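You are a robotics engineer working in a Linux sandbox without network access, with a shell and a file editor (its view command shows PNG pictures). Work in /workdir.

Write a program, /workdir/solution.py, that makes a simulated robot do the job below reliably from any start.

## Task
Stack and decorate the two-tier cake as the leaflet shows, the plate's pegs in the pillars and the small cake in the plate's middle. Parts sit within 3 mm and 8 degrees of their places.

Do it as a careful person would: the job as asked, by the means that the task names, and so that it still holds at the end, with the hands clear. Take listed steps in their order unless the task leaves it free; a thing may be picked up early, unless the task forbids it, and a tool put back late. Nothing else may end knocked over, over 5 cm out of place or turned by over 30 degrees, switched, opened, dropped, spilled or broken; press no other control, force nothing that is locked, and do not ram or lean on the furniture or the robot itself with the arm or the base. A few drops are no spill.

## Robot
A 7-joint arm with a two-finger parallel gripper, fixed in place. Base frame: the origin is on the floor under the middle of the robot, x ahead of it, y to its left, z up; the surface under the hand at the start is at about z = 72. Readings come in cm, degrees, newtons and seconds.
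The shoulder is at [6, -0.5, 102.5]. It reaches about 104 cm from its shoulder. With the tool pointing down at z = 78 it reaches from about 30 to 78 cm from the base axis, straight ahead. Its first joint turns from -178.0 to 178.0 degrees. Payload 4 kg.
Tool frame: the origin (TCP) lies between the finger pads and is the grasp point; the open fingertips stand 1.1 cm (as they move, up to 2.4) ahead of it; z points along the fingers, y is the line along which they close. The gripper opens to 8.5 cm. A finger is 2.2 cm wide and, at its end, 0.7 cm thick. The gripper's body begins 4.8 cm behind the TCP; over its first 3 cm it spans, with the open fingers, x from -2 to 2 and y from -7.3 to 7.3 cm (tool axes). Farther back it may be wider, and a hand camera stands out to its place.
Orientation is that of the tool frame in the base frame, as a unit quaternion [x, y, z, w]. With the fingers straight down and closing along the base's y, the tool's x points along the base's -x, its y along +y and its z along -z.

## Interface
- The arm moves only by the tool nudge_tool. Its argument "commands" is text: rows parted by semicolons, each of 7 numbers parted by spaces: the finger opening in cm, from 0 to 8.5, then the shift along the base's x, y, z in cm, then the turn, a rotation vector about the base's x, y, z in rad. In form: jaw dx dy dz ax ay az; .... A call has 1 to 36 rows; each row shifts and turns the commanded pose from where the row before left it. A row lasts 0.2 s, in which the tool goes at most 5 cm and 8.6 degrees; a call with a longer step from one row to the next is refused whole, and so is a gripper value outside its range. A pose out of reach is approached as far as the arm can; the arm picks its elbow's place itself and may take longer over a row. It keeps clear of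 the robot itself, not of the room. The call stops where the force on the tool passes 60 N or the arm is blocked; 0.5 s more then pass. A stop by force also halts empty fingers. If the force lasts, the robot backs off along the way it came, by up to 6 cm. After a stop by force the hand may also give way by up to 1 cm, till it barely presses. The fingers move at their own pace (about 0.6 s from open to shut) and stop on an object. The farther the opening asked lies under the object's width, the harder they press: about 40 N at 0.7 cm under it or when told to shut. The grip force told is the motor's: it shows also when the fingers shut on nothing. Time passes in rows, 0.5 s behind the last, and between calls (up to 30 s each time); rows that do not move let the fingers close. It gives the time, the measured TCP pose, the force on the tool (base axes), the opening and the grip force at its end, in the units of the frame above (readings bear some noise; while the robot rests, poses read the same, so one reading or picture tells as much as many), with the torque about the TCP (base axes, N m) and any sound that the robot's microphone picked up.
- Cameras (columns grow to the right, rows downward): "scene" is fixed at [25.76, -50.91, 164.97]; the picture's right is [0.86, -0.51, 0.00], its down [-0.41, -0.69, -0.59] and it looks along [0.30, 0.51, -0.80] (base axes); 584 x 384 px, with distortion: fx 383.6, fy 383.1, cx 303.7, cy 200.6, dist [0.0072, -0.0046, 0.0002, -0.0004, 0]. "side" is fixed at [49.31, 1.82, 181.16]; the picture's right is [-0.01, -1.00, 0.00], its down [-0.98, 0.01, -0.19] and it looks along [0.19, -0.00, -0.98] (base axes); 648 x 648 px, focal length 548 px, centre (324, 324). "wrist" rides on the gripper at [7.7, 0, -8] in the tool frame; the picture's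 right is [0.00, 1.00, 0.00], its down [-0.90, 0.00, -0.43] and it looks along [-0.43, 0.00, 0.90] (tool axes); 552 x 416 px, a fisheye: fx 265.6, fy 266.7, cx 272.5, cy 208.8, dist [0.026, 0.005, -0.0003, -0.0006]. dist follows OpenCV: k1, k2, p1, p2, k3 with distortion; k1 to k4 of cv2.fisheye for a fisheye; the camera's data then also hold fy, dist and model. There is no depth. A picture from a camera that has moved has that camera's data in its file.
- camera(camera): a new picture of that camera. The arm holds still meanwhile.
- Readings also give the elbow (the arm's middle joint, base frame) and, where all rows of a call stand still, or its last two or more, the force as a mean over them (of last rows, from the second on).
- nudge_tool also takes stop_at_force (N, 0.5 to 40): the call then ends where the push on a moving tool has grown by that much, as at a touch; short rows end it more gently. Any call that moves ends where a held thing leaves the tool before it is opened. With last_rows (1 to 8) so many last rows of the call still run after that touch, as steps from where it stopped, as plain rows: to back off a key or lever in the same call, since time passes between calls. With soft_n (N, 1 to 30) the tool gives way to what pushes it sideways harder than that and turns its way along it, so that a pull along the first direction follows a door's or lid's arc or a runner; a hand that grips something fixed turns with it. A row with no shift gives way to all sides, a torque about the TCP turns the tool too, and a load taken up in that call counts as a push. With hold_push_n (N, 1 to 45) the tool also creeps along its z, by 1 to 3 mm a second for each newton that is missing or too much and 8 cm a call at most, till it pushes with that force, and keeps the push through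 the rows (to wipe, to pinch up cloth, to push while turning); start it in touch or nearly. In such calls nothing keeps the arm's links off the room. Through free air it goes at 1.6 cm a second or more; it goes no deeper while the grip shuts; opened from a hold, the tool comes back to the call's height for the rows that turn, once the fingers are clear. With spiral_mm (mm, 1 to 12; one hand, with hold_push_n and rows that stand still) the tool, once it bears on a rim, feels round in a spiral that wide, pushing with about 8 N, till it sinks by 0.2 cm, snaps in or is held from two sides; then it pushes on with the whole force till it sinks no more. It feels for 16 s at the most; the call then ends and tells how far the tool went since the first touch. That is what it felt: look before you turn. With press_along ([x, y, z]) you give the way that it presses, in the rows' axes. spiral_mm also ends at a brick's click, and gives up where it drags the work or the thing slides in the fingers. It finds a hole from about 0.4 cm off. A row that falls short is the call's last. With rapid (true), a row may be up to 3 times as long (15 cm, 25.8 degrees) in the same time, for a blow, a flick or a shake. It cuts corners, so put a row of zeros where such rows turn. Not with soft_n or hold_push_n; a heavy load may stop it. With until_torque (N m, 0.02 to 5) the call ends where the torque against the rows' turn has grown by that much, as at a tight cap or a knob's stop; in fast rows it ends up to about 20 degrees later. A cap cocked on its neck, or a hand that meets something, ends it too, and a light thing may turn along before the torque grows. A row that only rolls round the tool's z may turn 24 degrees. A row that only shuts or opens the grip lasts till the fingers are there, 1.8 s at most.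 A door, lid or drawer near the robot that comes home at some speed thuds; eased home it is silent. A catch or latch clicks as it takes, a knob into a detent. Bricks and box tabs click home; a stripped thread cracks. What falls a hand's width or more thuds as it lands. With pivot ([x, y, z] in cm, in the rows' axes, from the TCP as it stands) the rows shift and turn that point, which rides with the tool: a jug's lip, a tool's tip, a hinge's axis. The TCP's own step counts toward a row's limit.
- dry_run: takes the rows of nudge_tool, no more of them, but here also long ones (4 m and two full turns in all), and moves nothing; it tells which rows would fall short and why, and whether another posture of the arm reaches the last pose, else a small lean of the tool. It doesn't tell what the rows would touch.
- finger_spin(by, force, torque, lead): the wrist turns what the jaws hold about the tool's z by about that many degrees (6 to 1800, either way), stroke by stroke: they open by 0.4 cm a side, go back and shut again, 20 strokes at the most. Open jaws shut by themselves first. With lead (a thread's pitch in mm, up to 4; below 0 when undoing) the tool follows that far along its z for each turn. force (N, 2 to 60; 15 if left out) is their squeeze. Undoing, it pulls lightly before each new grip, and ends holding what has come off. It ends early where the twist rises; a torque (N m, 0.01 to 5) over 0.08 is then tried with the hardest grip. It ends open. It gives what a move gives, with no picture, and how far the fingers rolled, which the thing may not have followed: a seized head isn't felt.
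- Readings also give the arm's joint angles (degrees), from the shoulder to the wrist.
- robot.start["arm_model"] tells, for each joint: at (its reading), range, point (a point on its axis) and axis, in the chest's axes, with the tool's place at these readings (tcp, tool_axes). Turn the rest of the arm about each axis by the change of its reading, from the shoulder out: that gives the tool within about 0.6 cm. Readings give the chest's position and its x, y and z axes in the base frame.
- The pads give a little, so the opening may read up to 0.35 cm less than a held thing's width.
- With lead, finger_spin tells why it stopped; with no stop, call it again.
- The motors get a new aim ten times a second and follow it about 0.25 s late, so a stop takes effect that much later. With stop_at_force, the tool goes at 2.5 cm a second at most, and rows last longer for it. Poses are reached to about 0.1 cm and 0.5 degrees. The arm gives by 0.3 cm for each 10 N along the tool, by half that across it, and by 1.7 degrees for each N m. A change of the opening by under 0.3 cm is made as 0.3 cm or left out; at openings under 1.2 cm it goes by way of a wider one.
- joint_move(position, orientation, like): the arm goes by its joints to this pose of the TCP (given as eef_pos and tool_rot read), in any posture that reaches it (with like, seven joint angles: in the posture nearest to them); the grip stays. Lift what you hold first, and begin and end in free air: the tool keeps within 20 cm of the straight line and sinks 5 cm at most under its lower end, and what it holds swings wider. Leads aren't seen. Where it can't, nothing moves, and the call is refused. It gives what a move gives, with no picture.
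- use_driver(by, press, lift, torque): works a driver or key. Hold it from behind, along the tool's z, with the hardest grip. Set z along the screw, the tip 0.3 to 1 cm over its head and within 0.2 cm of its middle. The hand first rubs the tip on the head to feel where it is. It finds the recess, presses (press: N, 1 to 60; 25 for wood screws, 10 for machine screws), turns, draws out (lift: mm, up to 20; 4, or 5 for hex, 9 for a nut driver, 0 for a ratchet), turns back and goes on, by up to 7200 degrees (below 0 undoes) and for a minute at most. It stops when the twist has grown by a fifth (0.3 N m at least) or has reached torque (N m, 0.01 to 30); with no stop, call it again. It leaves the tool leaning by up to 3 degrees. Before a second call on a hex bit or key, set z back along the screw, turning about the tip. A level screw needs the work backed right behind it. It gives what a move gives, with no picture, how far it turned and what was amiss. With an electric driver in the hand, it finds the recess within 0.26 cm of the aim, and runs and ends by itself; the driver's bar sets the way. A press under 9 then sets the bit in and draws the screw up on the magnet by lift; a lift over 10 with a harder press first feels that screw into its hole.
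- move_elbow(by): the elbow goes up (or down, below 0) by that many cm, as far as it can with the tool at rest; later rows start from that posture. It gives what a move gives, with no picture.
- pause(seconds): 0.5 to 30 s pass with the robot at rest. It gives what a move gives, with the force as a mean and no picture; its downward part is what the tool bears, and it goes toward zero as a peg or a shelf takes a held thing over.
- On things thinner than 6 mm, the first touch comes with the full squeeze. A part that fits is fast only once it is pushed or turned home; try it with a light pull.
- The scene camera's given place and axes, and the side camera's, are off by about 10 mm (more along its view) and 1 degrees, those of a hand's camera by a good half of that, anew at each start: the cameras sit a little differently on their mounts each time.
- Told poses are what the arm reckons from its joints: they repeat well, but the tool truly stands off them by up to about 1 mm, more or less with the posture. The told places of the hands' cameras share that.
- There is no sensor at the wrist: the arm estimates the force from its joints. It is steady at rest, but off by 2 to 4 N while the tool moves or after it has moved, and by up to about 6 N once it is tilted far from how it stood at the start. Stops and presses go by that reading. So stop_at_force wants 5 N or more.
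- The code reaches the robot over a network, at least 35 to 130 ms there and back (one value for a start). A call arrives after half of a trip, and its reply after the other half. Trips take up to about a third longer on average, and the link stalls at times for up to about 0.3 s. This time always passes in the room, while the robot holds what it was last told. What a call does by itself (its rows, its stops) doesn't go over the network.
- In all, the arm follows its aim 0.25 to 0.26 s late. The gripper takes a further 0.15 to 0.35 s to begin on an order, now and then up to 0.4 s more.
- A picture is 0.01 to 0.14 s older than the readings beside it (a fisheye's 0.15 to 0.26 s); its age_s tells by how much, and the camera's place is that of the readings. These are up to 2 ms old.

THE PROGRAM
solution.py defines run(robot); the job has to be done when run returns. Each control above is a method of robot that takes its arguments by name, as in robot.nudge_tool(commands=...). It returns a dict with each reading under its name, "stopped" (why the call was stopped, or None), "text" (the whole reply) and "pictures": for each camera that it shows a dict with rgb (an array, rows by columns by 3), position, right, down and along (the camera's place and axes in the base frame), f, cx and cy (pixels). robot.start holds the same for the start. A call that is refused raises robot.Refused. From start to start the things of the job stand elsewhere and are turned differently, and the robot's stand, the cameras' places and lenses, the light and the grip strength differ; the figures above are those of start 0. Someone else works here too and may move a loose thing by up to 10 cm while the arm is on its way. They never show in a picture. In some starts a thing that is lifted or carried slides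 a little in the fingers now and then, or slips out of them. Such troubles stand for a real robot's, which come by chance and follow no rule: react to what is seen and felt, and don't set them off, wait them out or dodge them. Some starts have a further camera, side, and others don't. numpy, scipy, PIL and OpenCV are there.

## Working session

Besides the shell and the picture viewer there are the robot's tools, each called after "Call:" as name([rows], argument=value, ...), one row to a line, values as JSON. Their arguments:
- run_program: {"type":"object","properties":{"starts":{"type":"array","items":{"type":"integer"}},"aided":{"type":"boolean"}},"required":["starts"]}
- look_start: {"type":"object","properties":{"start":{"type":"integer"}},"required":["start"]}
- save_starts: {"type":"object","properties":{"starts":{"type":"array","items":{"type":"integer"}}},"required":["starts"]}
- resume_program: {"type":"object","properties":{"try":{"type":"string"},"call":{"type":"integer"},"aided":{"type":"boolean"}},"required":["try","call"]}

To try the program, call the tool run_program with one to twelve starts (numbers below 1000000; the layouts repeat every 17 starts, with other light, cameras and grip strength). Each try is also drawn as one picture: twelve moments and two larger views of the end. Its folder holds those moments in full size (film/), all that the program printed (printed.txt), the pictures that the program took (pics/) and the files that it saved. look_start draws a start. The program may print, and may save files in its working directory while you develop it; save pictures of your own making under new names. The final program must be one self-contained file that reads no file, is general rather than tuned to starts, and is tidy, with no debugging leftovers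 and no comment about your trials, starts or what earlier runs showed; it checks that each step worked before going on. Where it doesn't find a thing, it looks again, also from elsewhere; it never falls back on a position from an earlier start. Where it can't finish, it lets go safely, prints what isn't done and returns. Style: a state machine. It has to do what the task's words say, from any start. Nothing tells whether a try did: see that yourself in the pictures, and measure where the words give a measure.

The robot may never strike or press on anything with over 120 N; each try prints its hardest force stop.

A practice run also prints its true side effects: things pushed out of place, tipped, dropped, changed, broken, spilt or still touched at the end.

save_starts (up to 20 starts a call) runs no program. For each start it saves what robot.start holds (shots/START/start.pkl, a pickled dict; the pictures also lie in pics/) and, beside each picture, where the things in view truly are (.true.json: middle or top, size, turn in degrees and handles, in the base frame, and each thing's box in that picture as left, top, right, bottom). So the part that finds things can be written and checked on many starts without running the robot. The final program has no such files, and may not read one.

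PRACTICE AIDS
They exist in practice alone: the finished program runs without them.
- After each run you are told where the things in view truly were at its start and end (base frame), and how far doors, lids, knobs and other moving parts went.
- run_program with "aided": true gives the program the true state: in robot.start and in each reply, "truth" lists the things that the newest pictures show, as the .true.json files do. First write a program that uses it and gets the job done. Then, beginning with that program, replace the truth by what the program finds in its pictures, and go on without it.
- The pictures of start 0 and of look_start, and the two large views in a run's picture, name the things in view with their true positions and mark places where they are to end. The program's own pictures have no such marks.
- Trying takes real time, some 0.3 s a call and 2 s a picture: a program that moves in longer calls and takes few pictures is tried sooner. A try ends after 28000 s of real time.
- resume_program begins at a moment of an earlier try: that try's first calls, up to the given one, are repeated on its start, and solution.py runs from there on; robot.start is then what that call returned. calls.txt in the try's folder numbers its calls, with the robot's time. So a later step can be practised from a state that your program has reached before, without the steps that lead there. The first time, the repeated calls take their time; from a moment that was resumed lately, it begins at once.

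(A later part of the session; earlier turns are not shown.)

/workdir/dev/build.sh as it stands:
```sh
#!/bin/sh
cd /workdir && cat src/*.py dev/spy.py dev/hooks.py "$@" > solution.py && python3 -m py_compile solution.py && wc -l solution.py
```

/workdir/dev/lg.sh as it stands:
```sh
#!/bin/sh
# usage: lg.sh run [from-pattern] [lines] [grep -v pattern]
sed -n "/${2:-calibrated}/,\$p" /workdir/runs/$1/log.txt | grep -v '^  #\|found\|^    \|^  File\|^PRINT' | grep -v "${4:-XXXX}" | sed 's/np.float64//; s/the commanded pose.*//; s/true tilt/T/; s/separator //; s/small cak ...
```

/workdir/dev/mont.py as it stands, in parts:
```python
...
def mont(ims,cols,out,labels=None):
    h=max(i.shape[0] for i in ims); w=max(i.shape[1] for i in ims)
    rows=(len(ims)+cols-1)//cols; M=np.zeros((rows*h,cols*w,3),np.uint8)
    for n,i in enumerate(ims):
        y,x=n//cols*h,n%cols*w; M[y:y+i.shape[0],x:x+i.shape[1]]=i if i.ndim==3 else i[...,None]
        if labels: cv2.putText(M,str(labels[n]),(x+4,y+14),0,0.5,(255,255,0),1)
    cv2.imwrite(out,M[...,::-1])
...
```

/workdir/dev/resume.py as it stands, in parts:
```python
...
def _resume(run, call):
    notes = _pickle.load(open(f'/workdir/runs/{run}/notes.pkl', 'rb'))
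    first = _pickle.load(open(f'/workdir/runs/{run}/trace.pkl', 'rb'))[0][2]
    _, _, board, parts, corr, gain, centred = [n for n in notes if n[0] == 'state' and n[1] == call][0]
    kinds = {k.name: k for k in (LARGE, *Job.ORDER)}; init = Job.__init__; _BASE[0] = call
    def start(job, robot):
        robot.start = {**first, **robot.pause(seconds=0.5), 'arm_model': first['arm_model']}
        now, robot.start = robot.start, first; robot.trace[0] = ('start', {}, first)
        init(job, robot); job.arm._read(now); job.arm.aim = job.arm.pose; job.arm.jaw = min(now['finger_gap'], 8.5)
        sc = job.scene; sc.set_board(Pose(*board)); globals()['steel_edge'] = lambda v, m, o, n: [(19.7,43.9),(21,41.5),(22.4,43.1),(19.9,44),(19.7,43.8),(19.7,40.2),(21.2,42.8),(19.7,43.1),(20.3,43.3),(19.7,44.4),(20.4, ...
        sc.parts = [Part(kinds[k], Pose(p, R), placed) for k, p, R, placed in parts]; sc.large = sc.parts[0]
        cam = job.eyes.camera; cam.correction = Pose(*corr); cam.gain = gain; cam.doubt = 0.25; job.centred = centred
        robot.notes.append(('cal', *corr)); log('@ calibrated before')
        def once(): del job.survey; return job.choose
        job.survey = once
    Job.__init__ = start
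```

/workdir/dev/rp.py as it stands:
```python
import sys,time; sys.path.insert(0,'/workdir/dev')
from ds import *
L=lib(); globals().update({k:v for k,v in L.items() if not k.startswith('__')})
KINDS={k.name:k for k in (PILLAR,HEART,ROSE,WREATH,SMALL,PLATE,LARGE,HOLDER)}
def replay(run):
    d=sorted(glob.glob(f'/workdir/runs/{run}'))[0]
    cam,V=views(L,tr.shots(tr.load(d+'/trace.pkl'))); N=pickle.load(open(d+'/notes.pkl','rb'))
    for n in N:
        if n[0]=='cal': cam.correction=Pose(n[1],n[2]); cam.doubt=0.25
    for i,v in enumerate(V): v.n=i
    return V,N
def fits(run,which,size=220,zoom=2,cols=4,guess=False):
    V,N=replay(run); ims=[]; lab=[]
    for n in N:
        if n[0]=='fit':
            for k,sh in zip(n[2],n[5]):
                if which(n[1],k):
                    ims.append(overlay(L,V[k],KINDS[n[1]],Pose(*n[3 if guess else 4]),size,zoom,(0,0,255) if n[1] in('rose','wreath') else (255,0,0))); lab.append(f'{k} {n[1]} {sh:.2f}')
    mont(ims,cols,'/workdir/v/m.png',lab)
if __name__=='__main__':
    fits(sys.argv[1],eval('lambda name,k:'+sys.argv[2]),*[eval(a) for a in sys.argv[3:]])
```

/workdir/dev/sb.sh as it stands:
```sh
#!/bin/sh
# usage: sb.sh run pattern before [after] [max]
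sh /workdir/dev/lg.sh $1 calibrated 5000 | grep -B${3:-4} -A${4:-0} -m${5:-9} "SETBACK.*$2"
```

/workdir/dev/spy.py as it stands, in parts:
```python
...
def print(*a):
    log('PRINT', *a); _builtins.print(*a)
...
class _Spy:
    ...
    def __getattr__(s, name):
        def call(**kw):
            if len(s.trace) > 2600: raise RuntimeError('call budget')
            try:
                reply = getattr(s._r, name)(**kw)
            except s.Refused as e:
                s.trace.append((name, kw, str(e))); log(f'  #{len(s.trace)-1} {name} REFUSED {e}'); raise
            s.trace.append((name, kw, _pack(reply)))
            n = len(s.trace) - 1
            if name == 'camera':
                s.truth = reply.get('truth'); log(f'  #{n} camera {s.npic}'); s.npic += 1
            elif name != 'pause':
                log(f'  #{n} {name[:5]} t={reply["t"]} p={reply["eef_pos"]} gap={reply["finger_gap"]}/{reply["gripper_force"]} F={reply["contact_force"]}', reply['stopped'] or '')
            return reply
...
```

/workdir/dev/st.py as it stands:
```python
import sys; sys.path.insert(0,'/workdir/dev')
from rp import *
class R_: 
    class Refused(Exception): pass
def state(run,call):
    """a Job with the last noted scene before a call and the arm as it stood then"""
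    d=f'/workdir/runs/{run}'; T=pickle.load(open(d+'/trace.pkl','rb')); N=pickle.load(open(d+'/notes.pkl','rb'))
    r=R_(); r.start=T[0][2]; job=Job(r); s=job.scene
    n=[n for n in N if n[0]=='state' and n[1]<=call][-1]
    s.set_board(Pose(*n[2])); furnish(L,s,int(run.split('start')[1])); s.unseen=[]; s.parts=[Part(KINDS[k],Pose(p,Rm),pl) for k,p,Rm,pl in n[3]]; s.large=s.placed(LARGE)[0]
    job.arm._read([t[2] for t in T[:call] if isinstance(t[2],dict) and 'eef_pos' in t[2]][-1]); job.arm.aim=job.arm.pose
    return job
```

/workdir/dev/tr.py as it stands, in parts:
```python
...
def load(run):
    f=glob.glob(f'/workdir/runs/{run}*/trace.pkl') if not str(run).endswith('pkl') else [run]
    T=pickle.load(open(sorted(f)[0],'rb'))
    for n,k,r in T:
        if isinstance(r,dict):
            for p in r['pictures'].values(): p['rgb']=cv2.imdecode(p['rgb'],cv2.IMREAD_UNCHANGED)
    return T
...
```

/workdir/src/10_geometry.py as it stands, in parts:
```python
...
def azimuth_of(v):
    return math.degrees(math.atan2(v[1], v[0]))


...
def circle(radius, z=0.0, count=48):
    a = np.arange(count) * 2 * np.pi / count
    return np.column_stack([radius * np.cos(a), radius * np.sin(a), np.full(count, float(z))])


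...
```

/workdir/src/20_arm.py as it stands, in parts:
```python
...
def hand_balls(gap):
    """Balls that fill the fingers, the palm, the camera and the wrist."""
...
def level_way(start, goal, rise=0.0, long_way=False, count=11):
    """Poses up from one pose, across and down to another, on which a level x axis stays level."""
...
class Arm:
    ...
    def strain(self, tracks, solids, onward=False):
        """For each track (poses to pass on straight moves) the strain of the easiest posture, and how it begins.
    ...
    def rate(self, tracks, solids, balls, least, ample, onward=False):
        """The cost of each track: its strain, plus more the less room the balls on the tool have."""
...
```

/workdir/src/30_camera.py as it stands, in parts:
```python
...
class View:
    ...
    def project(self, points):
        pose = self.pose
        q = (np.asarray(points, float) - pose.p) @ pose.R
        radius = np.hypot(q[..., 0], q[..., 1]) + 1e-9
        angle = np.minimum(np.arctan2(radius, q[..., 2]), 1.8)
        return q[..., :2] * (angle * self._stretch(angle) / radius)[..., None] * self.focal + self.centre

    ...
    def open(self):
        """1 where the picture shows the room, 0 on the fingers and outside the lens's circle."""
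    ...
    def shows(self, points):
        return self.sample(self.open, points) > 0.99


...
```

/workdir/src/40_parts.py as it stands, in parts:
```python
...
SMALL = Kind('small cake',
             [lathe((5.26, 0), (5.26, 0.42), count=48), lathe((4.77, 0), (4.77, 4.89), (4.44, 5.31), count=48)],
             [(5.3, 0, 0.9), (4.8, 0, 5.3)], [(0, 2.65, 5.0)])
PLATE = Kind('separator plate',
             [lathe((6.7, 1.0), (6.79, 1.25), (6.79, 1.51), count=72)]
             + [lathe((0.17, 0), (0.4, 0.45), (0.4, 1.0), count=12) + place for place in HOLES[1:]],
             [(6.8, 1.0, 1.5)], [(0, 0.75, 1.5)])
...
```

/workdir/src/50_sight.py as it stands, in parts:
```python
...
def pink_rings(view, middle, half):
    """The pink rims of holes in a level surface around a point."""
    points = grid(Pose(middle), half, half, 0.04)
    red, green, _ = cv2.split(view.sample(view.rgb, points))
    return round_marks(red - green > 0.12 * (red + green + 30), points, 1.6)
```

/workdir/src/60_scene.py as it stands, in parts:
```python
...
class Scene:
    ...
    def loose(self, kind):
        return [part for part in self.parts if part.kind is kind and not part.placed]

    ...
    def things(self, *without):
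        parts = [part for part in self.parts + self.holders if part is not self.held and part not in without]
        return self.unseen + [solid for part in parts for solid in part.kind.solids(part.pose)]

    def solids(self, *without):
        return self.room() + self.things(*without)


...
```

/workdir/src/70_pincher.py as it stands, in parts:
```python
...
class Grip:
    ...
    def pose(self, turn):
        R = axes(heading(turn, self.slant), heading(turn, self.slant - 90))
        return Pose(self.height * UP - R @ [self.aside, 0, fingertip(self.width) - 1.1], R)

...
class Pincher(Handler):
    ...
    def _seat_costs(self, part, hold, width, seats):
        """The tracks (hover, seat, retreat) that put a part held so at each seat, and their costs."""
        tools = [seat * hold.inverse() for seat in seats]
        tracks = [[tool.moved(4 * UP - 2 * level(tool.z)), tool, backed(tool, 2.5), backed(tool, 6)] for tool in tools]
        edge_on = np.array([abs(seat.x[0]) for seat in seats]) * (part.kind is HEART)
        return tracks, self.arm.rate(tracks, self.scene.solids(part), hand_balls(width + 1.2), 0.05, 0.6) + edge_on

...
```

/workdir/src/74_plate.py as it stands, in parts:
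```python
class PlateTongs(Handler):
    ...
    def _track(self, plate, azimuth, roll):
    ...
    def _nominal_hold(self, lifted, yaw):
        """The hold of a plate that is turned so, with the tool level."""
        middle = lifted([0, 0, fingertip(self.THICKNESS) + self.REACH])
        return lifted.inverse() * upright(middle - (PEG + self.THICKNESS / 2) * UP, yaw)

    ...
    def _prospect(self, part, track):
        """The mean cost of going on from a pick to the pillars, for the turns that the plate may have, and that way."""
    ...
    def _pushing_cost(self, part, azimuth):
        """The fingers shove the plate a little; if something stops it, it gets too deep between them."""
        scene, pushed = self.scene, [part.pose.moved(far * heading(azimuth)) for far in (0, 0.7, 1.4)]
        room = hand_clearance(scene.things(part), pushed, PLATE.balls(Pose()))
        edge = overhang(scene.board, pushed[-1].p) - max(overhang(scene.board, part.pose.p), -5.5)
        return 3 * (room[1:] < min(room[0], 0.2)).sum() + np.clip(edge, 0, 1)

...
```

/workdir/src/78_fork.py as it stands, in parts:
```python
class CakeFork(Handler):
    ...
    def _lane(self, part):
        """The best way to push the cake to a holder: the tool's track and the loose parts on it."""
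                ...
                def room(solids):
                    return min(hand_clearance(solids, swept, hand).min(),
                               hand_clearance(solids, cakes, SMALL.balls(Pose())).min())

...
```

```bash
cd /workdir && sed -i 's/len(s.trace) > 2600/len(s.trace) > 4000/' dev/spy.py && sh dev/build.sh && grep "choose at" runs/039_start9/log.txt | tr '\n' ' '; echo; grep "choose at" runs/039_start12/log.txt | tr '\n' ' '; cat > /tmp/c.py <<'EOF'
import sys; sys.path.insert(0,'/workdir/dev')
from st import *
import time
for run in ('039_start0','039_start9','039_start12','039_start13','039_start15','039_start16'):
    N=pickle.load(open(f'/workdir/runs/{run}/notes.pkl','rb'))
    S=[n for n in N if n[0]=='state']
    n=[n for n in S if sum(pl and k=='pillar' for k,p,R,pl in n[3])==4][0]
    job=state(run,n[1]); h=job.handlers[PLATE]; part=job.scene.loose(PLATE)[0]; arm=job.arm; scene=job.scene
    t0=time.process_time()
    ways = list(itertools.product(range(0, 360, 10), (1, -1)))
    tracks = [h._track(part, *way) for way in ways]
    costs = arm.rate(tracks, scene.things(part), hand_balls(h.OPENING), 0.3, 1.5)
    out=[]
    for index in np.flatnonzero(np.isfinite(costs)):
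        pc=h._pushing_cost(part, ways[index][0]); pr,tr=h._prospect(part,tracks[index])
        out.append((round(costs[index]+pc+pr,2),ways[index],round(costs[index],2),round(pc,2),round(pr,2),len(tr),np.degrees(arm.strain([tr],scene.solids())[1][0]).round()))
    print(run,n[1],part.middle,round(time.process_time()-t0,1))
    for o in sorted(out,key=lambda o:o[0])[:4]: print('   ',o)
    try:
        cake=scene.loose(SMALL)[0]; tr,bl=job.handlers[SMALL]._lane(cake); print('   lane',cake.middle,tr[3].p,tr[3].z,tr[4].p,[b.kind.name for b in bl])
    except Exception as e: print('   lane',repr(e))
EOF
python3 /tmp/c.py
```

```text
2362 solution.py
@ == choose at 56 @ == choose at 114 @ == choose at 170 @ == choose at 228 @ == choose at 285 @ == choose at 363 @ == choose at 448 @ == choose at 539 @ == choose at 629 @ == choose at 684 @ == choose at 774 @ == choose at 864 @ == choose at 954 
@ == choose at 56 @ == choose at 108 @ == choose at 169 @ == choose at 232 @ == choose at 290 @ == choose at 338 @ == choose at 381 @ == choose at 453 @ == choose at 540 @ == choose at 622 @ == choose at 684 @ == choose at 726 @ == choose at 768 @ == choose at 810 @ == choose at 852 @ == choose at 894 @ == choose at 936 @ == choose at 978 @ == choose at 1020 @ == choose at 1062 039_start0 349 [50.05 21.51 73.79] 2.3
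    (np.float64(3.53), (310, 1), np.float64(0.21), np.float64(0.0), np.float64(3.32), 22, array([ 69.,  59.,  -0.,  86.,  50.,  78., -59.]))
    (np.float64(3.55), (320, 1), np.float64(0.24), np.float64(0.0), np.float64(3.31), 22, array([ 72.,  55.,  -0.,  99.,  57.,  70., -65.]))
    (np.float64(3.57), (330, 1), np.float64(0.29), np.float64(0.0), np.float64(3.28), 22, array([ 74.,  52.,   0., 112.,  67.,  63., -73.]))
    (np.float64(3.66), (300, 1), np.float64(0.33), np.float64(0.0), np.float64(3.34), 22, array([ 76.,  66.,  22.,  72.,  28.,  80., -45.]))
   lane [ 58.43 -39.62  75.72] [ 58.46 -44.62  76.6 ] [ 0.   -0.21 -0.98] [ 61.43 -27.25  76.6 ] []
039_start9 363 [50.75 21.16 73.82] 1.4
    (np.float64(3.99), (310, 1), np.float64(0.22), np.float64(0.0), np.float64(3.78), 22, array([ 68.,  59.,  -0.,  86.,  50.,  78., -59.]))
    (np.float64(4.02), (320, 1), np.float64(0.25), np.float64(0.0), np.float64(3.78), 22, array([ 71.,  55.,  -0.,  99.,  58.,  70., -65.]))
    (np.float64(4.09), (330, 1), np.float64(0.29), np.float64(0.0), np.float64(3.8), 22, array([ 73.,  52.,  -0., 112.,  68.,  63., -73.]))
    (np.float64(4.15), (300, 1), np.float64(0.33), np.float64(0.0), np.float64(3.82), 22, array([ 75.,  66.,  22.,  72.,  28.,  79., -44.]))
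   lane [ 43.12 -29.07  75.76] [ 39.15 -32.1   76.6 ] [ 0.  0. -1.] [ 50.72 -23.27  76.6 ] []
039_start12 453 [53.04 14.95 73.84] 1.5
    (np.float64(5.74), (300, 1), np.float64(0.22), np.float64(0.0), np.float64(5.52), 22, array([ 59.,  60.,  -0.,  83.,  49.,  80., -58.]))
    (np.float64(5.76), (310, 1), np.float64(0.23), np.float64(0.0), np.float64(5.52), 22, array([ 63.,  56.,   0.,  96.,  56.,  71., -63.]))
    (np.float64(5.8), (320, 1), np.float64(0.27), np.float64(0.0), np.float64(5.53), 22, array([ 65.,  53.,   0., 109.,  65.,  64., -71.]))
    (np.float64(5.89), (290, 1), np.float64(0.33), np.float64(0.0), np.float64(5.57), 22, array([ 66.,  67.,  22.,  68.,  27.,  82., -44.]))
   lane [ 59.81 -38.1   75.75] [ 59.32 -43.08  76.6 ] [-0.02 -0.21 -0.98] [ 60.51 -31.01  76.6 ] ['heart']
039_start13 375 [39.01 19.92 73.86] 1.9
    (np.float64(4.16), (310, 1), np.float64(0.18), np.float64(0.0), np.float64(3.98), 22, array([ 80.,  56.,  -0.,  96.,  42.,  78., -68.]))
    (np.float64(4.19), (320, 1), np.float64(0.2), np.float64(0.0), np.float64(3.98), 22, array([ 85.,  53.,   0., 107.,  48.,  71., -73.]))
    (np.float64(4.29), (330, 1), np.float64(0.26), np.float64(0.0), np.float64(4.03), 22, array([ 90.,  51.,  -0., 118.,  55.,  64., -79.]))
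    (np.float64(4.34), (300, 1), np.float64(0.31), np.float64(0.0), np.float64(4.03), 22, array([ 75.,  60.,  -0.,  85.,  37.,  85., -66.]))
   lane [ 35.03 -42.1   75.84] [ 31.93 -46.02  76.6 ] [-0.13 -0.16 -0.98] [ 42.38 -32.84  76.6 ] []
039_start15 382 [44.51 29.53 73.78] 1.6
    (np.float64(5.81), (320, 1), np.float64(0.21), np.float64(0.0), np.float64(5.6), 22, array([ 80.,  60.,  -0.,  85.,  48.,  79., -59.]))
    (np.float64(5.84), (330, 1), np.float64(0.23), np.float64(0.0), np.float64(5.6), 22, array([ 83.,  56.,  -0.,  98.,  56.,  71., -64.]))
    (np.float64(5.89), (340, 1), np.float64(0.28), np.float64(0.0), np.float64(5.61), 22, array([ 86.,  53.,   0., 111.,  65.,  64., -72.]))
    (np.float64(5.95), (310, 1), np.float64(0.32), np.float64(0.0), np.float64(5.63), 22, array([ 87.,  67.,  22.,  71.,  27.,  81., -45.]))
   lane [ 48.27 -24.84  75.69] [ 45.06 -28.68  76.6 ] [ 0.  0. -1.] [ 52.31 -20.    76.6 ] []
039_start16 362 [39.67  9.39 73.82] 1.7
    (np.float64(3.27), (290, 1), np.float64(0.18), np.float64(0.0), np.float64(3.1), 22, array([ 65.,  56.,   0.,  96.,  38.,  79., -71.]))
    (np.float64(3.29), (300, 1), np.float64(0.19), np.float64(0.0), np.float64(3.1), 22, array([ 71.,  53.,  -0., 106.,  43.,  72., -74.]))
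    (np.float64(3.3), (290, -1), np.float64(0.18), np.float64(0.0), np.float64(3.12), 22, array([ 65.,  56.,   0.,  96.,  38.,  79., 109.]))
    (np.float64(3.31), (300, -1), np.float64(0.19), np.float64(0.0), np.float64(3.12), 22, array([ 71.,  53.,  -0., 106.,  43.,  72., 106.]))
   lane [ 46.4  -39.25  75.7 ] [ 44.69 -43.95  76.6 ] [ 0.  0. -1.] [ 48.08 -34.63  76.6 ] ['heart']
```

```bash
cd /workdir && cat > /tmp/d.py <<'EOF'
import sys; sys.path.insert(0,'/workdir/dev')
from st import *
for run,way in (('039_start0',(310,1)),('039_start12',(300,1)),('039_start15',(320,1)),('039_start16',(290,1))):
    N=pickle.load(open(f'/workdir/runs/{run}/notes.pkl','rb'))
    S=[n for n in N if n[0]=='state']
    n=[n for n in S if sum(pl and k=='pillar' for k,p,R,pl in n[3])==4][0]
    job=state(run,n[1]); h=job.handlers[PLATE]; part=job.scene.loose(PLATE)[0]; arm=job.arm; scene=job.scene
    track=h._track(part,*way); print(run, scene.large.pose.p, azimuth_of(scene.large.pose.x))
    for d in range(-45,45,10):
        ends,costs=h._seat_costs(part,h._nominal_hold(track[-1],azimuth_of(track[-1].z)+d))
        whole=[track + level_way(track[-1], end[0], 0, lw, 7) + end for end in ends for lw in (0, 1)]
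        print('  ',d,[round(azimuth_of(e[1].z)) for e in ends],costs.round(1),arm.strain(whole,scene.solids())[0].round(1),arm.strain(whole,scene.room())[0].round(1))
EOF
python3 /tmp/d.py; grep -c "== park separator" runs/03[6-9]*/log.txt
```

```text
039_start0 [72.58 -3.48 73.01] -3.766609455759206
   -45 [41, 131, -139, -49] [inf inf inf inf] [inf inf inf inf inf inf 0.4 inf] [inf inf inf inf inf inf 0.4 inf]
   -35 [31, 121, -149, -59] [inf inf inf 2.3] [inf inf inf inf inf inf 0.3 inf] [inf inf inf inf inf inf 0.3 inf]
   -25 [21, 111, -159, -69] [1.2 inf inf 0.8] [inf inf inf inf inf inf 0.3 inf] [inf inf inf inf inf inf 0.3 inf]
   -15 [11, 101, -169, -79] [1.8 inf inf inf] [inf inf inf inf inf inf inf inf] [inf inf inf inf inf inf inf inf]
   -5 [1, 91, -179, -89] [inf inf inf inf] [inf inf inf inf inf inf inf inf] [inf inf inf inf inf inf inf inf]
   5 [-9, 81, 171, -99] [inf inf inf inf] [inf inf inf inf inf inf inf inf] [inf inf inf inf inf inf inf inf]
   15 [-19, 71, 161, -109] [1.3 inf inf inf] [1.3 inf inf inf inf inf inf inf] [1.3 inf inf inf inf inf inf inf]
   25 [-29, 61, 151, -119] [0.7 inf inf inf] [0.6 inf inf inf inf inf inf inf] [0.6 inf inf inf inf inf inf inf]
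   35 [-39, 51, 141, -129] [2.2 inf inf inf] [0.5 inf inf inf inf inf inf inf] [0.5 inf inf inf inf inf inf inf]
039_start12 [61.49 -6.46 73.04] -3.493274214063674
   -45 [42, 132, -138, -48] [inf inf inf inf] [inf inf inf inf inf inf 0.4 inf] [inf inf inf inf inf inf 0.4 inf]
   -35 [32, 122, -148, -58] [inf inf inf inf] [inf inf inf inf inf inf 0.3 inf] [inf inf inf inf inf inf 0.3 inf]
   -25 [22, 112, -158, -68] [inf inf inf 0.7] [inf inf inf inf inf inf 0.3 inf] [inf inf inf inf inf inf 0.3 inf]
   -15 [12, 102, -168, -78] [inf inf inf 0.4] [inf inf inf inf inf inf 0.4 inf] [inf inf inf inf inf inf 0.4 inf]
   -5 [2, 92, -178, -88] [inf inf inf 0.8] [inf inf inf inf inf inf 0.8 inf] [inf inf inf inf inf inf 0.8 inf]
   5 [-8, 82, 172, -98] [inf inf inf inf] [inf inf inf inf inf inf inf inf] [inf inf inf inf inf inf inf inf]
   15 [-18, 72, 162, -108] [inf inf inf inf] [inf inf inf inf inf inf inf inf] [inf inf inf inf inf inf inf inf]
   25 [-28, 62, 152, -118] [inf inf inf inf] [inf inf inf inf inf inf inf inf] [inf inf inf inf inf inf inf inf]
   35 [-38, 52, 142, -128] [inf inf inf inf] [ 1. inf inf inf inf inf inf inf] [ 1. inf inf inf inf inf inf inf]
039_start15 [57.57  2.37 73.  ] -0.054563679742344294
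   -45 [45, 135, -135, -45] [inf inf inf inf] [inf inf inf inf inf inf 0.3 inf] [inf inf inf inf inf inf 0.3 inf]
   -35 [35, 125, -145, -55] [inf inf inf inf] [inf inf inf inf inf inf 0.3 inf] [inf inf inf inf inf inf 0.3 inf]
   -25 [25, 115, -155, -65] [inf inf inf 1.1] [inf inf inf inf inf inf 0.2 inf] [inf inf inf inf inf inf 0.2 inf]
   -15 [15, 105, -165, -75] [inf inf inf 0.3] [inf inf inf inf inf inf 0.3 inf] [inf inf inf inf inf inf 0.3 inf]
   -5 [5, 95, -175, -85] [inf inf inf 1.5] [inf inf inf inf inf inf 1.5 inf] [inf inf inf inf inf inf 1.5 inf]
   5 [-5, 85, 175, -95] [inf inf inf inf] [inf inf inf inf inf inf inf inf] [inf inf inf inf inf inf inf inf]
   15 [-15, 75, 165, -105] [inf inf inf inf] [inf inf inf inf inf inf inf inf] [inf inf inf inf inf inf inf inf]
   25 [-25, 65, 155, -115] [inf inf inf inf] [inf inf inf inf inf inf inf inf] [inf inf inf inf inf inf inf inf]
   35 [-35, 55, 145, -125] [inf inf inf inf] [0.6 inf inf inf inf inf inf inf] [0.6 inf inf inf inf inf inf inf]
039_start16 [ 50.75 -10.56  73.01] -0.8645118573604615
   -45 [44, 134, -136, -46] [inf inf inf inf] [inf inf inf inf inf inf inf inf] [inf inf inf inf inf inf inf inf]
   -35 [34, 124, -146, -56] [inf inf inf 2.4] [inf inf inf inf inf inf 0.4 inf] [inf inf inf inf inf inf 0.4 inf]
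   -25 [24, 114, -156, -66] [1.5 inf inf 0.7] [inf inf inf inf inf inf 0.3 inf] [inf inf inf inf inf inf 0.3 inf]
   -15 [14, 104, -166, -76] [inf inf inf 0.3] [inf inf inf inf inf inf 0.2 inf] [inf inf inf inf inf inf 0.2 inf]
   -5 [4, 94, -176, -86] [inf inf inf 0.3] [inf inf inf inf inf inf 0.3 inf] [inf inf inf inf inf inf 0.3 inf]
   5 [-6, 84, 174, -96] [inf inf inf 0.4] [inf inf inf inf inf inf 0.5 inf] [inf inf inf inf inf inf 0.5 inf]
   15 [-16, 74, 164, -106] [inf inf inf inf] [inf inf inf inf inf inf inf inf] [inf inf inf inf inf inf inf inf]
   25 [-26, 64, 154, -116] [inf inf inf inf] [inf inf inf inf inf inf inf inf] [inf inf inf inf inf inf inf inf]
   35 [-36, 54, 144, -126] [inf inf inf inf] [inf inf inf inf inf inf inf inf] [inf inf inf inf inf inf inf inf]
runs/036_start0/log.txt:1
runs/036_start10/log.txt:1
runs/036_start11/log.txt:3
runs/036_start7/log.txt:0
runs/036_start8/log.txt:0
runs/036_start9/log.txt:4
runs/037_start7/log.txt:0
runs/038_start7/log.txt:0
runs/039_start0/log.txt:1
runs/039_start12/log.txt:1
runs/039_start13/log.txt:0
runs/039_start15/log.txt:2
runs/039_start16/log.txt:0
runs/039_start9/log.txt:6
```

```bash
cd /workdir && grep -H "SETBACK" runs/03[6-9]*/log.txt | sed 's/runs.//; s/.log.txt:@ SETBACK//' | sort | uniq -c | cut -c1-140; sh dev/sb.sh 039_start13 "not seen on the plate" 8 1 3; cat src/50_sight.py
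```

```text
     10 036_start0 the hand met something beside the small cake
      1 036_start10 the holes of the large cake are not seen
      1 036_start10 the pillar has slid in the fingers
      1 036_start10 the separator plate has moved
      1 036_start11 the fingers met something beside the pillar
      1 036_start11 the fingers missed the plate
      3 036_start7 the heart cannot be reached
      1 036_start7 the heart has slid in the fingers
      3 036_start7 the heart is not seen in its place
      1 036_start7 the pillar has slid in the fingers
      1 036_start7 the small cake is not in the middle of the plate
      1 036_start8 the hand met something beside the small cake
      9 036_start9 no heart is seen
      1 036_start9 the arm refuses a move
      1 036_start9 the heart is not seen in its place
      1 036_start9 the small cake is not seen on the plate
      1 037_start7 the heart does not go in
      3 037_start7 the heart is not seen between the fingers
      1 038_start7 the fingers met something beside the heart
      3 038_start7 the heart misses its hole
      2 039_start12 the fingers met something beside the pillar
     10 039_start12 the hand met something beside the small cake
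      2 039_start13 the arm refuses a move
      1 039_start13 the pillar does not go in
      3 039_start13 the small cake is not seen on the plate
      1 039_start15 the heart misses its hole
      1 039_start15 the pillar has slid in the fingers
      4 039_start15 the plate and its pegs are not seen between the fingers
      1 039_start15 the plate has slipped out
      1 039_start15 the rose has slid in the fingers
      1 039_start15 the small cake is not seen between the fingers
      1 039_start16 the pillar has slid in the fingers
      1 039_start16 the small cake is not seen on the plate
      1 039_start9 the arm refuses a move
      1 039_start9 the fingers missed the plate
      2 039_start9 the pegs do not go into the pillars
fit large cake pics [84, 85, 86, 87] shares [0.87 0.93 0.6 0.42] moved [0.08 0.11 0.12] turn 0.2 at [54.29 -9.74 77.] tilt 0 err [-0.01 0.06 0.2] T 0 yaw 150.0
== choose at 584
== centre small [53.77 -10. 89.89] call 586 pic 88
fit plate pics [88] shares [1.] moved [-0.01 0.01 0.01] turn 0.0 at [54.22 -9.83 86.5] tilt 0 err [0.02 0.07 0.1] T 0 yaw -30.0
top tier miss [0.44 0.16] at [53.78 -9.99 89.89] tilt 0 err [-0.02 0.01 0.09] T 0 yaw -142.0 []
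push to [54.26 -9.81 87.24] 20
creep left 0.05 (-3,-3,2) (-3,-2,3) [-1.3 -0.1 -0.4] None
fit plate pics [89] shares [0.98] moved [0.1 -0.03 0.14] turn 0.0 at [54.31 -9.87 86.63] tilt 0 err [-0.09 -0.07 0.23] T 0 yaw -29.0
SETBACK the small is not seen on the plate
== recover small [54.36 -9.85 89.89] call 604 pic 90
== survey small [54.36 -9.85 89.89] call 605 pic 90
SETBACK the arm refuses a move
== recover small [54.36 -9.85 89.89] call 616 pic 91
== survey small [54.36 -9.85 89.89] call 616 pic 91
fit large cake pics [94, 93, 91, 95] shares [0.84 0.68 0.59 0.53] moved [-0.02 0.07 0.02] turn 0.1 at [54.28 -9.81 76.9] tilt 0 err [-0.02 -0.01 0.1] T 0 yaw 150.0
== choose at 636
== centre small [54.36 -9.85 89.89] call 642 pic 97
fit plate pics [97] shares [0.97] moved [-0.04 -0. 0.14] turn 0.0 at [54.28 -9.87 86.63] tilt 0 err [-0.12 -0.07 0.23] T 0 yaw -29.0
SETBACK the small is not seen on the plate
== recover small [54.33 -9.85 89.89] call 646 pic 98
== survey small [54.33 -9.85 89.89] call 647 pic 98
fit large cake pics [100, 101, 102, 103] shares [0.91 0.96 0.61 0.43] moved [0.06 0.15 0.16] turn 0.1 at [54.32 -9.73 77.04] tilt 0 err [0.02 0.07 0.24] T 0 yaw 150.0
== choose at 667
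== centre small [54.33 -9.85 89.89] call 673 pic 104
fit plate pics [104] shares [0.96] moved [-0.01 -0. 0.15] turn 0.0 at [54.26 -9.87 86.64] tilt 0 err [-0.14 -0.07 0.24] T 0 yaw -29.0
SETBACK the small is not seen on the plate
== recover small [54.31 -9.86 89.89] call 677 pic 105

# ---------------------------------------------------------------------- measuring in pictures

def outline(view, pieces, pose, spacing=3.0):
    """Points (part frame) along a part's silhouette in a view, and the outward normals there."""
    hulls, points, normals, owners = [], [], [], []
    for number, piece in enumerate(pieces):
        pixels = view.project(pose(piece))
        order = cv2.convexHull(pixels.astype(np.float32), returnPoints=False)[:, 0]
        corners, hull = piece[order], pixels[order]
        sides = np.roll(hull, -1, 0) - hull
        outward = unit(sides[:, ::-1] * [1, -1])
        ends = np.cumsum(norm(sides))
        along = np.arange(spacing / 2, ends[-1], spacing)
        side = np.searchsorted(ends, along)
        share = ((ends[side] - along) / norm(sides)[side])[:, None]
        points.append(corners[side] * share + np.roll(corners, -1, 0)[side] * (1 - share))
        normals.append(outward[side])
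        owners.append(np.full(len(side), number))
        hulls.append((outward, (outward * hull).sum(1)))
    points, normals, owners = np.vstack(points), np.vstack(normals), np.concatenate(owners)
    beside = view.project(pose(points)) + 2 * normals
    free = view.shows(pose(points))
    for number, (outward, limits) in enumerate(hulls):
        free &= (owners == number) | ((beside @ outward.T - limits).max(1) > 0.5)
    return points[free], normals[free]


def edges(image, pixels, normals, reach):
    """How far along each normal the image falls off most clearly, and by how much it falls there."""
    offsets = np.arange(-reach - 2, reach + 2.1, 0.5)
    across = normals[:, None, ::-1] * [1, -1]
    line = pixels[:, None] + offsets[:, None] * normals[:, None]
    profile = sum(sample(image, line + aside * across) for aside in (-1, 0, 1)) / 3
    fall, offsets = profile[:, :-6] - profile[:, 6:], offsets[3:-3]
    peaks = (fall[:, 1:-1] >= fall[:, :-2]) & (fall[:, 1:-1] >= fall[:, 2:])
    best = 1 + (peaks * fall[:, 1:-1] * np.exp(-0.5 * (offsets[1:-1] / reach) ** 2)).argmax(1)
    index = np.arange(len(pixels))
    before, at, after = (fall[index, best + step] for step in (-1, 0, 1))
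    shift = np.clip(0.25 * (after - before) / np.maximum(2 * at - before - after, 1e-3), -0.25, 0.25)
    return offsets[best] + shift, at * peaks[index, best - 1]


def fit(kind, guess, views, leeway, frame=None, reaches=(8, 5, 3, 2.5)):
    """Move a guessed pose till the part's silhouette lies on the edges in the views.

    leeway: how far it may plausibly shift along and turn about the frame's axes (cm, degrees).
    Gives the pose and the share of the silhouette that edges confirm in each view.
    """
    frame = np.eye(3) if frame is None else frame
    middle = kind.middle(guess)

    def placed(change):
        shift, turn = frame @ (change * leeway)[:3], frame @ np.radians(change * leeway)[3:]
        return guess.turned(Rotation.from_rotvec(turn).as_matrix(), middle).moved(shift)

    def misses(change):
        pose = placed(change)
        return np.concatenate([((view.project(pose(points)) - marks) * normals).sum(1)
                               for view, points, normals, marks, _ in found])

    change, images = np.zeros(6), [(view.rgb @ np.float32(kind.tint).T).max(-1) for view in views]
    for reach in reaches:
        found = []
        for view, image in zip(views, images):
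            points, normals = outline(view, kind.pieces, placed(change))
            pixels = view.project(placed(change)(points))
            offsets, falls = edges(image, pixels, normals, reach)
            found.append((view, points, normals, pixels + offsets[:, None] * normals, np.clip(falls / 15 - 0.4, 0, 1)))
        clarity = np.concatenate([entry[-1] for entry in found])
        for _ in range(3):
            miss = misses(change)
            slopes = np.column_stack([(misses(change + 1e-3 * step) - miss) * 1e3 for step in np.eye(6)])
            weights = clarity / (1 + (miss / (0.3 * reach)) ** 2) / (0.5 * reach) ** 2
            change -= np.linalg.solve((slopes.T * weights) @ slopes + np.eye(6), (slopes.T * weights) @ miss + change)
    confirmed = np.split((np.abs(misses(change)) < 1.5) & (clarity > 0.4), np.cumsum([len(entry[1]) for entry in found]))
    return placed(change), np.array([hits.mean() if len(hits) > 8 else 0.0 for hits in confirmed[:-1]])


def silhouette(view, kind, pose):
    mask = np.zeros(view.open.shape, np.uint8)
    for piece in kind.pieces:
        cv2.fillConvexPoly(mask, cv2.convexHull(view.project(pose(piece)).round().astype(np.int32)), 1)
    return mask


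def drift(kind, hold, before, after, reach=14):
    """By how many pixels a held part has shifted between two views; infinite if it is not found again."""
    mask = cv2.dilate(silhouette(before, kind, before.tool * hold), np.ones((5, 5), np.uint8)) * before.open
    left, top, width, height = cv2.boundingRect(mask.astype(np.uint8))
    window = np.s_[top:top + height, left:left + width]
    old, new = (np.sqrt(norm(np.concatenate([cv2.Sobel(view.rgb, -1, *way) for way in ((1, 0), (0, 1))], -1)))
                for view in (before, after))
    around = np.pad(new, reach)[top:top + height + 2 * reach, left:left + width + 2 * reach]
    score = np.nan_to_num(cv2.matchTemplate(around, old[window], cv2.TM_CCOEFF_NORMED, mask=mask[window]))
    best = np.unravel_index(score.argmax(), score.shape)
    return norm(np.subtract(best, reach)) if score[best] > 0.33 else np.inf


def sinking(wreath, before, after):
    """By how much the wreath at a pose has sunk between two views."""
    points = np.vstack([wreath(circle(radius, 1.0, 90)) for radius in np.arange(1.6, 2.9, 0.1)])
    points = points[before.sample(before.shading(is_pink), points) > 0.3]
    if len(points) < 100:
        raise Setback('the wreath is not seen')
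    depths = np.arange(-0.2, 1.2, 0.05)
    changes = norm(after.sample(after.rgb, points - depths[:, None, None] * UP) - before.sample(before.rgb, points))
    return depths[np.minimum(changes, 60).mean(1).argmin()]


def round_marks(marked, points, roundness):
    """The centres of the small round patches of a mask over a grid of level points."""
    step, centres = norm(points[1, 0] - points[0, 0]), []
    for contour in cv2.findContours(marked.astype(np.uint8), cv2.RETR_LIST, cv2.CHAIN_APPROX_NONE)[0]:
        moments = cv2.moments(contour)
        radius = step * math.sqrt(moments['m00'] / math.pi)
        if 0.25 < radius < 0.9 and step * cv2.minEnclosingCircle(contour)[1] < roundness * radius:
            centres.append(points[0, 0] + step * np.array([moments['m01'], moments['m10'], 0]) / moments['m00'])
    return np.reshape(centres, (-1, 3))


def dark_dots(view, middle, half):
    """The holes in a pale level surface around a point."""
    points = grid(Pose(middle), half, half, 0.04)
    shade = view.sample(view.rgb[..., 1], points)
    ground = cv2.morphologyEx(cv2.blur(shade, (5, 5)), cv2.MORPH_CLOSE, np.ones((55, 55), np.uint8))
    return round_marks((shade < 0.72 * ground) & (ground > 130), points, 1.3)


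def pink_rings(view, middle, half):
    """The pink rims of holes in a level surface around a point."""
    points = grid(Pose(middle), half, half, 0.04)
    red, green, _ = cv2.split(view.sample(view.rgb, points))
    return round_marks(red - green > 0.12 * (red + green + 30), points, 1.6)
```

```bash
cd /workdir && grep -n "def hole_offset" -B22 -A16 src/5*.py | cut -d- -f3- | head -70; cat dev/rp.py | head -50; grep -n "camera 89" -B22 -A3 runs/039_start13/log.txt | cut -c1-200; grep -n "not seen on the plate" -B4 runs/039_start16/log.txt runs/036_start9/log.txt | grep -E "camera|fit"; grep -n "small cake is not seen between" -B4 runs/039_start15/log.txt | cut -c1-200
```

```text
    rough = least_squares(misses, np.zeros(10 + 3 * len(sightings)))
    fine = least_squares(misses, rough.x, loss='cauchy', f_scale=2.5)
    if np.percentile(np.abs(fine.fun), 85) > 3:
        camera.correction = Pose()
        raise Setback('the views of the large cake do not agree')
    camera.doubt = 0.25
    return placed(fine.x)


def dot_offsets(view, points, within, marks=dark_dots):
    """For level points, how far off each the mark next to it is seen; NaN where there is none."""
    middle = points.mean(0)
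    dots = marks(view, middle, np.abs(points - middle).max() + within + 2)
    offsets = np.full(points.shape, np.nan)
    for number, point in enumerate(points):
        near = dots[norm(dots - point) < within]
        if len(near) == 1 and view.shows(near[0] + circle(0.7, count=8)).all():
            offsets[number] = near[0] - point
    return offsets


src/58_calibration.py:59:def hole_offset(view, cake, within):
    """How far off a pose the small cake is seen, by the hole in its top; None if that is not seen."""
    offset = dot_offsets(view, cake([(SMALL.height + 0.1) * UP]), within, pink_rings)[0]
    return None if np.isnan(offset[0]) else offset
import sys,time; sys.path.insert(0,'/workdir/dev')
from ds import *
L=lib(); globals().update({k:v for k,v in L.items() if not k.startswith('__')})
KINDS={k.name:k for k in (PILLAR,HEART,ROSE,WREATH,SMALL,PLATE,LARGE,HOLDER)}
def replay(run):
    d=sorted(glob.glob(f'/workdir/runs/{run}'))[0]
    cam,V=views(L,tr.shots(tr.load(d+'/trace.pkl'))); N=pickle.load(open(d+'/notes.pkl','rb'))
    for n in N:
        if n[0]=='cal': cam.correction=Pose(n[1],n[2]); cam.doubt=0.25
    for i,v in enumerate(V): v.n=i
    return V,N
def fits(run,which,size=220,zoom=2,cols=4,guess=False):
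    V,N=replay(run); ims=[]; lab=[]
    for n in N:
        if n[0]=='fit':
            for k,sh in zip(n[2],n[5]):
                if which(n[1],k):
                    ims.append(overlay(L,V[k],KINDS[n[1]],Pose(*n[3 if guess else 4]),size,zoom,(0,0,255) if n[1] in('rose','wreath') else (255,0,0))); lab.append(f'{k} {n[1]} {sh:.2f}')
    mont(ims,cols,'/workdir/v/m.png',lab)
if __name__=='__main__':
    fits(sys.argv[1],eval('lambda name,k:'+sys.argv[2]),*[eval(a) for a in sys.argv[3:]])
691-@   found heart at [ 52.99 -39.01  73.72] tilt 97 err [-0.01  0.09  0.02] true tilt 96 yaw -18.0
692-@ == choose at 584
693-@ == centre small cake [ 53.77 -10.    89.89] call 586 pic 88
694-  #586 joint t=904.1 p=[48.25, -10.03, 96.93] gap=8.53/0.1 F=[0.5, -1.3, -1.6] 
695-  #587 nudge t=904.9 p=[48.2, -9.98, 96.89] gap=8.53/0.0 F=[-0.1, -0.3, -1.8] 
696-  #589 camera 88
697-@   fit separator plate pics [88] shares [1.] moved [-0.01  0.01  0.01] turn 0.0 at [54.22 -9.83 86.5 ] tilt 0 err [0.02 0.07 0.1 ] true tilt 0 yaw -30.0
698-@   top tier miss [0.44 0.16] at [53.78 -9.99 89.89] tilt 0 err [-0.02  0.01  0.09] true tilt 0 yaw -142.0 []
699-@   push to [54.26 -9.81 87.24] 20
700-  #590 nudge t=907.7 p=[48.2, -9.92, 96.92] gap=3.0/0.2 F=[-0.6, 0.2, -1.0] 
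701-  #591 joint t=908.9 p=[48.19, -9.94, 101.0] gap=3.0/0.1 F=[-0.3, -1.4, -1.2] 
702-  #592 joint t=910.9 p=[45.6, -12.98, 100.88] gap=3.0/0.0 F=[1.4, 0.8, -1.8] 
703-  #593 joint t=912.3 p=[45.58, -12.99, 96.68] gap=3.0/0.0 F=[0.2, -0.6, -0.9] 
704-  #594 nudge t=913.1 p=[45.56, -13.01, 96.69] gap=3.0/0.0 F=[1.3, 0.6, -0.6] 
705-  #595 nudge t=914.8 p=[47.46, -12.25, 91.68] gap=3.0/0.0 F=[-0.2, -0.5, -0.9] 
706-  #596 nudge t=916.6 p=[48.44, -11.95, 91.73] gap=3.0/0.0 F=[-0.6, -1.0, -0.6] 
707-  #597 nudge t=917.8 p=[48.81, -11.81, 91.74] gap=3.0/0.4 F=[-1.3, -0.1, -0.4] 
708-@   creep left 0.05 (-3,-3,2) (-3,-2,3) [-1.3 -0.1 -0.4] None
709-  #598 nudge t=919.1 p=[47.46, -12.28, 91.69] gap=3.0/0.1 F=[0.5, -0.3, -0.8] 
710-  #599 nudge t=920.5 p=[45.55, -12.96, 96.74] gap=3.0/0.0 F=[0.0, 0.9, -1.5] 
711-  #600 joint t=922.2 p=[49.52, -12.58, 100.96] gap=3.0/0.0 F=[0.6, 0.3, -1.0] 
712-  #601 nudge t=923.1 p=[49.46, -12.61, 100.91] gap=3.0/0.2 F=[0.1, -0.5, -1.8] 
713:  #603 camera 89
714-@   fit separator plate pics [89] shares [0.98] moved [ 0.1  -0.03  0.14] turn 0.0 at [54.31 -9.87 86.63] tilt 0 err [-0.09 -0.07  0.23] true tilt 0 yaw -29.0
715-@ SETBACK the small cake is not seen on the plate
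716-PRINT Setback: the small cake is not seen on the plate.
runs/039_start16/log.txt-740-  #625 camera 95
runs/039_start16/log.txt-741-@   fit separator plate pics [95] shares [1.] moved [ 0.   -0.02 -0.  ] turn 0.0 at [ 50.82 -10.33  86.47] tilt 0 err [-0.08  0.07  0.07] true tilt 0 yaw 89.0
runs/036_start9/log.txt-1131-  #978 camera 129
runs/036_start9/log.txt-1132-@   fit separator plate pics [129] shares [0.98] moved [ 0.06 -0.03  0.11] turn 0.0 at [57.68 -2.41 86.68] tilt 0 err [-0.02 -0.11  0.28] true tilt 0 yaw 91.0
929-  #786 nudge t=1129.8 p=[54.23, -17.93, 79.68] gap=7.96/0.0 F=[0.9, -0.2, 1.8] stopped in row 7: the held thing left the tool; the commanded pose is now the measured one
930-  #787 nudge t=1131.0 p=[54.16, -17.88, 82.65] gap=7.96/0.0 F=[0.1, -0.3, 1.2] 
931-@ == measure small cake [ 54.57 -17.5   75.65] call 788 pic 107
932-  #789 camera 107
933:@ SETBACK the small cake is not seen between the fingers
934:PRINT Setback: the small cake is not seen between the fingers.
```

```bash
cd /workdir && cat > /tmp/e.py <<'EOF'
import sys; sys.path.insert(0,'/workdir/dev')
from rp import *
ims=[];lab=[]
for run,k,c in (('039_start13',88,(53.8,-10,92.6)),('039_start13',89,(54.36,-9.85,92.6)),('039_start16',95,(50.8,-10.3,92.6)),('039_start15',106,(54.57,-17.5,78.4)),('039_start15',107,(54.57,-17.5,82.4)),('039_start15',108,(54.57,-17.5,82.4))):
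    V,N=replay(run); v=V[k]
    im=np.clip(v.rgb,0,255).astype(np.uint8).copy(); im[v.open<0.5]//=2
    for p in v.project(np.array(c)+circle(0.7,count=8)): cv2.circle(im,tuple(int(x) for x in p),1,(0,0,255),-1)
    print(run,k,pink_rings(v,np.array(c),5),v.shows(np.array(c)+circle(0.7,count=8)))
    ims.append(im); lab.append(f'{run} {k}')
mont(ims,3,'/workdir/v/m.png',lab)
EOF
python3 /tmp/e.py; cat src/30_camera.py
```

```text
039_start13 88 [[53.78 -9.99 92.6 ]] [ True  True  True  True  True  True  True  True]
039_start13 89 [] [ True  True  True  True  True  True  True  True]
039_start16 95 [] [ True  True  True  True  True  True  True  True]
039_start15 106 [[ 54.57 -17.51  78.4 ]] [ True  True  True  True  True  True  True  True]
039_start15 107 [[ 56.04 -15.67  82.4 ]] [ True  True  True  True  True  True  True  True]
039_start15 108 [[ 56.04 -15.67  82.4 ]] [ True  True  True  True  True  True  True  True]

# ---------------------------------------------------------------------- the camera

BOARD_COLOUR = np.array([92, 140, 98], np.float32)


class View:
    """One picture of the wrist camera."""

    def __init__(self, picture, tool, gap, camera):
        self.rgb = camera.balanced(cv2.GaussianBlur(picture['rgb'].astype(np.float32), (0, 0), 0.5))
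        self.told = Pose(picture['position'], np.column_stack([picture[k] for k in ('right', 'down', 'along')]))
        self.focal = np.array([picture['f'], picture['fy']])
        self.centre = np.array([picture['cx'], picture['cy']])
        self.distortion = np.array(picture['dist'], float)
        self.tool, self.gap, self.camera = tool, gap, camera
        self._open, self._shadings = None, {}

    @property
    def pose(self):
        return self.told * self.camera.correction

    def _stretch(self, angle):
        return 1 + angle ** 2 * np.polyval(self.distortion[::-1], angle ** 2)

    def project(self, points):
        pose = self.pose
        q = (np.asarray(points, float) - pose.p) @ pose.R
        radius = np.hypot(q[..., 0], q[..., 1]) + 1e-9
        angle = np.minimum(np.arctan2(radius, q[..., 2]), 1.8)
        return q[..., :2] * (angle * self._stretch(angle) / radius)[..., None] * self.focal + self.centre

    def rays(self, pixels):
        m = (np.asarray(pixels, float) - self.centre) / self.focal
        angle = radius = norm(m) + 1e-9
        for _ in range(6):
            angle = radius / self._stretch(angle)
        return np.concatenate([m * (np.sin(angle) / radius)[..., None], np.cos(angle)[..., None]], -1) @ self.pose.R.T

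    def on_level(self, pixels, height):
        """Where the rays through pixels meet a horizontal plane."""
        rays, eye = self.rays(pixels), self.pose.p
        return eye + rays * ((height - eye[2]) / np.minimum(rays[..., 2], -1e-3))[..., None]

    @property
    def open(self):
        """1 where the picture shows the room, 0 on the fingers and outside the lens's circle."""
        if self._open is None or self._open[0] is not self.camera.correction:
            rows, columns = np.indices(self.rgb.shape[:2])
            mask = (np.hypot(columns - self.centre[0], rows - self.centre[1]) < 1.08 * self.focal[0]).astype(np.float32)
            balls = finger_balls(self.gap)
            centres = self.tool(balls[:, :3])
            radii = self.focal[0] * (balls[:, 3] + self.camera.doubt) / norm(centres - self.pose.p)
            for pixel, radius in zip(self.project(centres), radii):
                cv2.circle(mask, tuple(int(value) for value in pixel), int(radius), 0, -1)
            self._open = self.camera.correction, mask
        return self._open[1]

    def shading(self, colour):
        """How well each pixel matches a colour, from 0 to 1."""
        if colour not in self._shadings:
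            self._shadings[colour] = colour(*cv2.split(self.rgb)).astype(np.float32)
        return self._shadings[colour]

    def sample(self, image, points):
        return sample(image, self.project(points))

    def shows(self, points):
        return self.sample(self.open, points) > 0.99


def sample(image, pixels):
    """The image's values at any array of pixel positions."""
    flat = np.asarray(pixels, np.float32).reshape(-1, 2)
    padded = np.resize(flat, (len(flat) // 1024 + 1, 1024, 2))
    values = cv2.remap(image, padded, None, cv2.INTER_LINEAR).reshape(-1, *image.shape[2:])
    return values[:len(flat)].reshape(np.shape(pixels)[:-1] + image.shape[2:])


def grid(pose, half_x, half_y, step):
    """Points of a pose's xy plane, in rows and columns."""
    x, y = (step * np.arange(-round(half / step), round(half / step) + 1) for half in (half_x, half_y))
    return pose.p + x[:, None, None] * pose.x + y[None, :, None] * pose.y


class Camera:
    """Takes wrist pictures and knows how far the camera sits off its told place."""

    def __init__(self, arm):
        self.arm = arm
        self.correction = Pose()
        self.doubt = 0.8
        self.gain = np.ones(3, np.float32)

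    def balanced(self, rgb):
        """The picture scaled so that the green board has its standard colour."""
        board = rgb[(rgb[..., 1] > 1.15 * rgb[..., 0]) & (rgb[..., 1] > 1.1 * rgb[..., 2]) & (rgb[..., 1] > 70)]
        if len(board) > 8000:
            self.gain = BOARD_COLOUR / np.median(board, axis=0)
        return rgb * self.gain

    def look(self):
        self.arm.rest()
        picture = self.arm.robot.camera(camera='wrist')['pictures']['wrist']
        return View(picture, self.arm.pose, self.arm.gap, self)


def viewpoint(target, distance, azimuth, lean, sight=10.0):
    """The tool pose that shows a target from a distance, the camera on the tool's side at that azimuth.

    The tool leans by so many degrees towards the camera's side; the target lies sight degrees
    off the tool's z, seen from the camera.
    """
    R = axes(heading(azimuth, 90 - lean), heading(azimuth, -lean))
    seen = CAMERA_SEAT + distance * np.array([-math.sin(math.radians(sight)), 0, math.cos(math.radians(sight))])
    return Pose(target - R @ seen, R)
```

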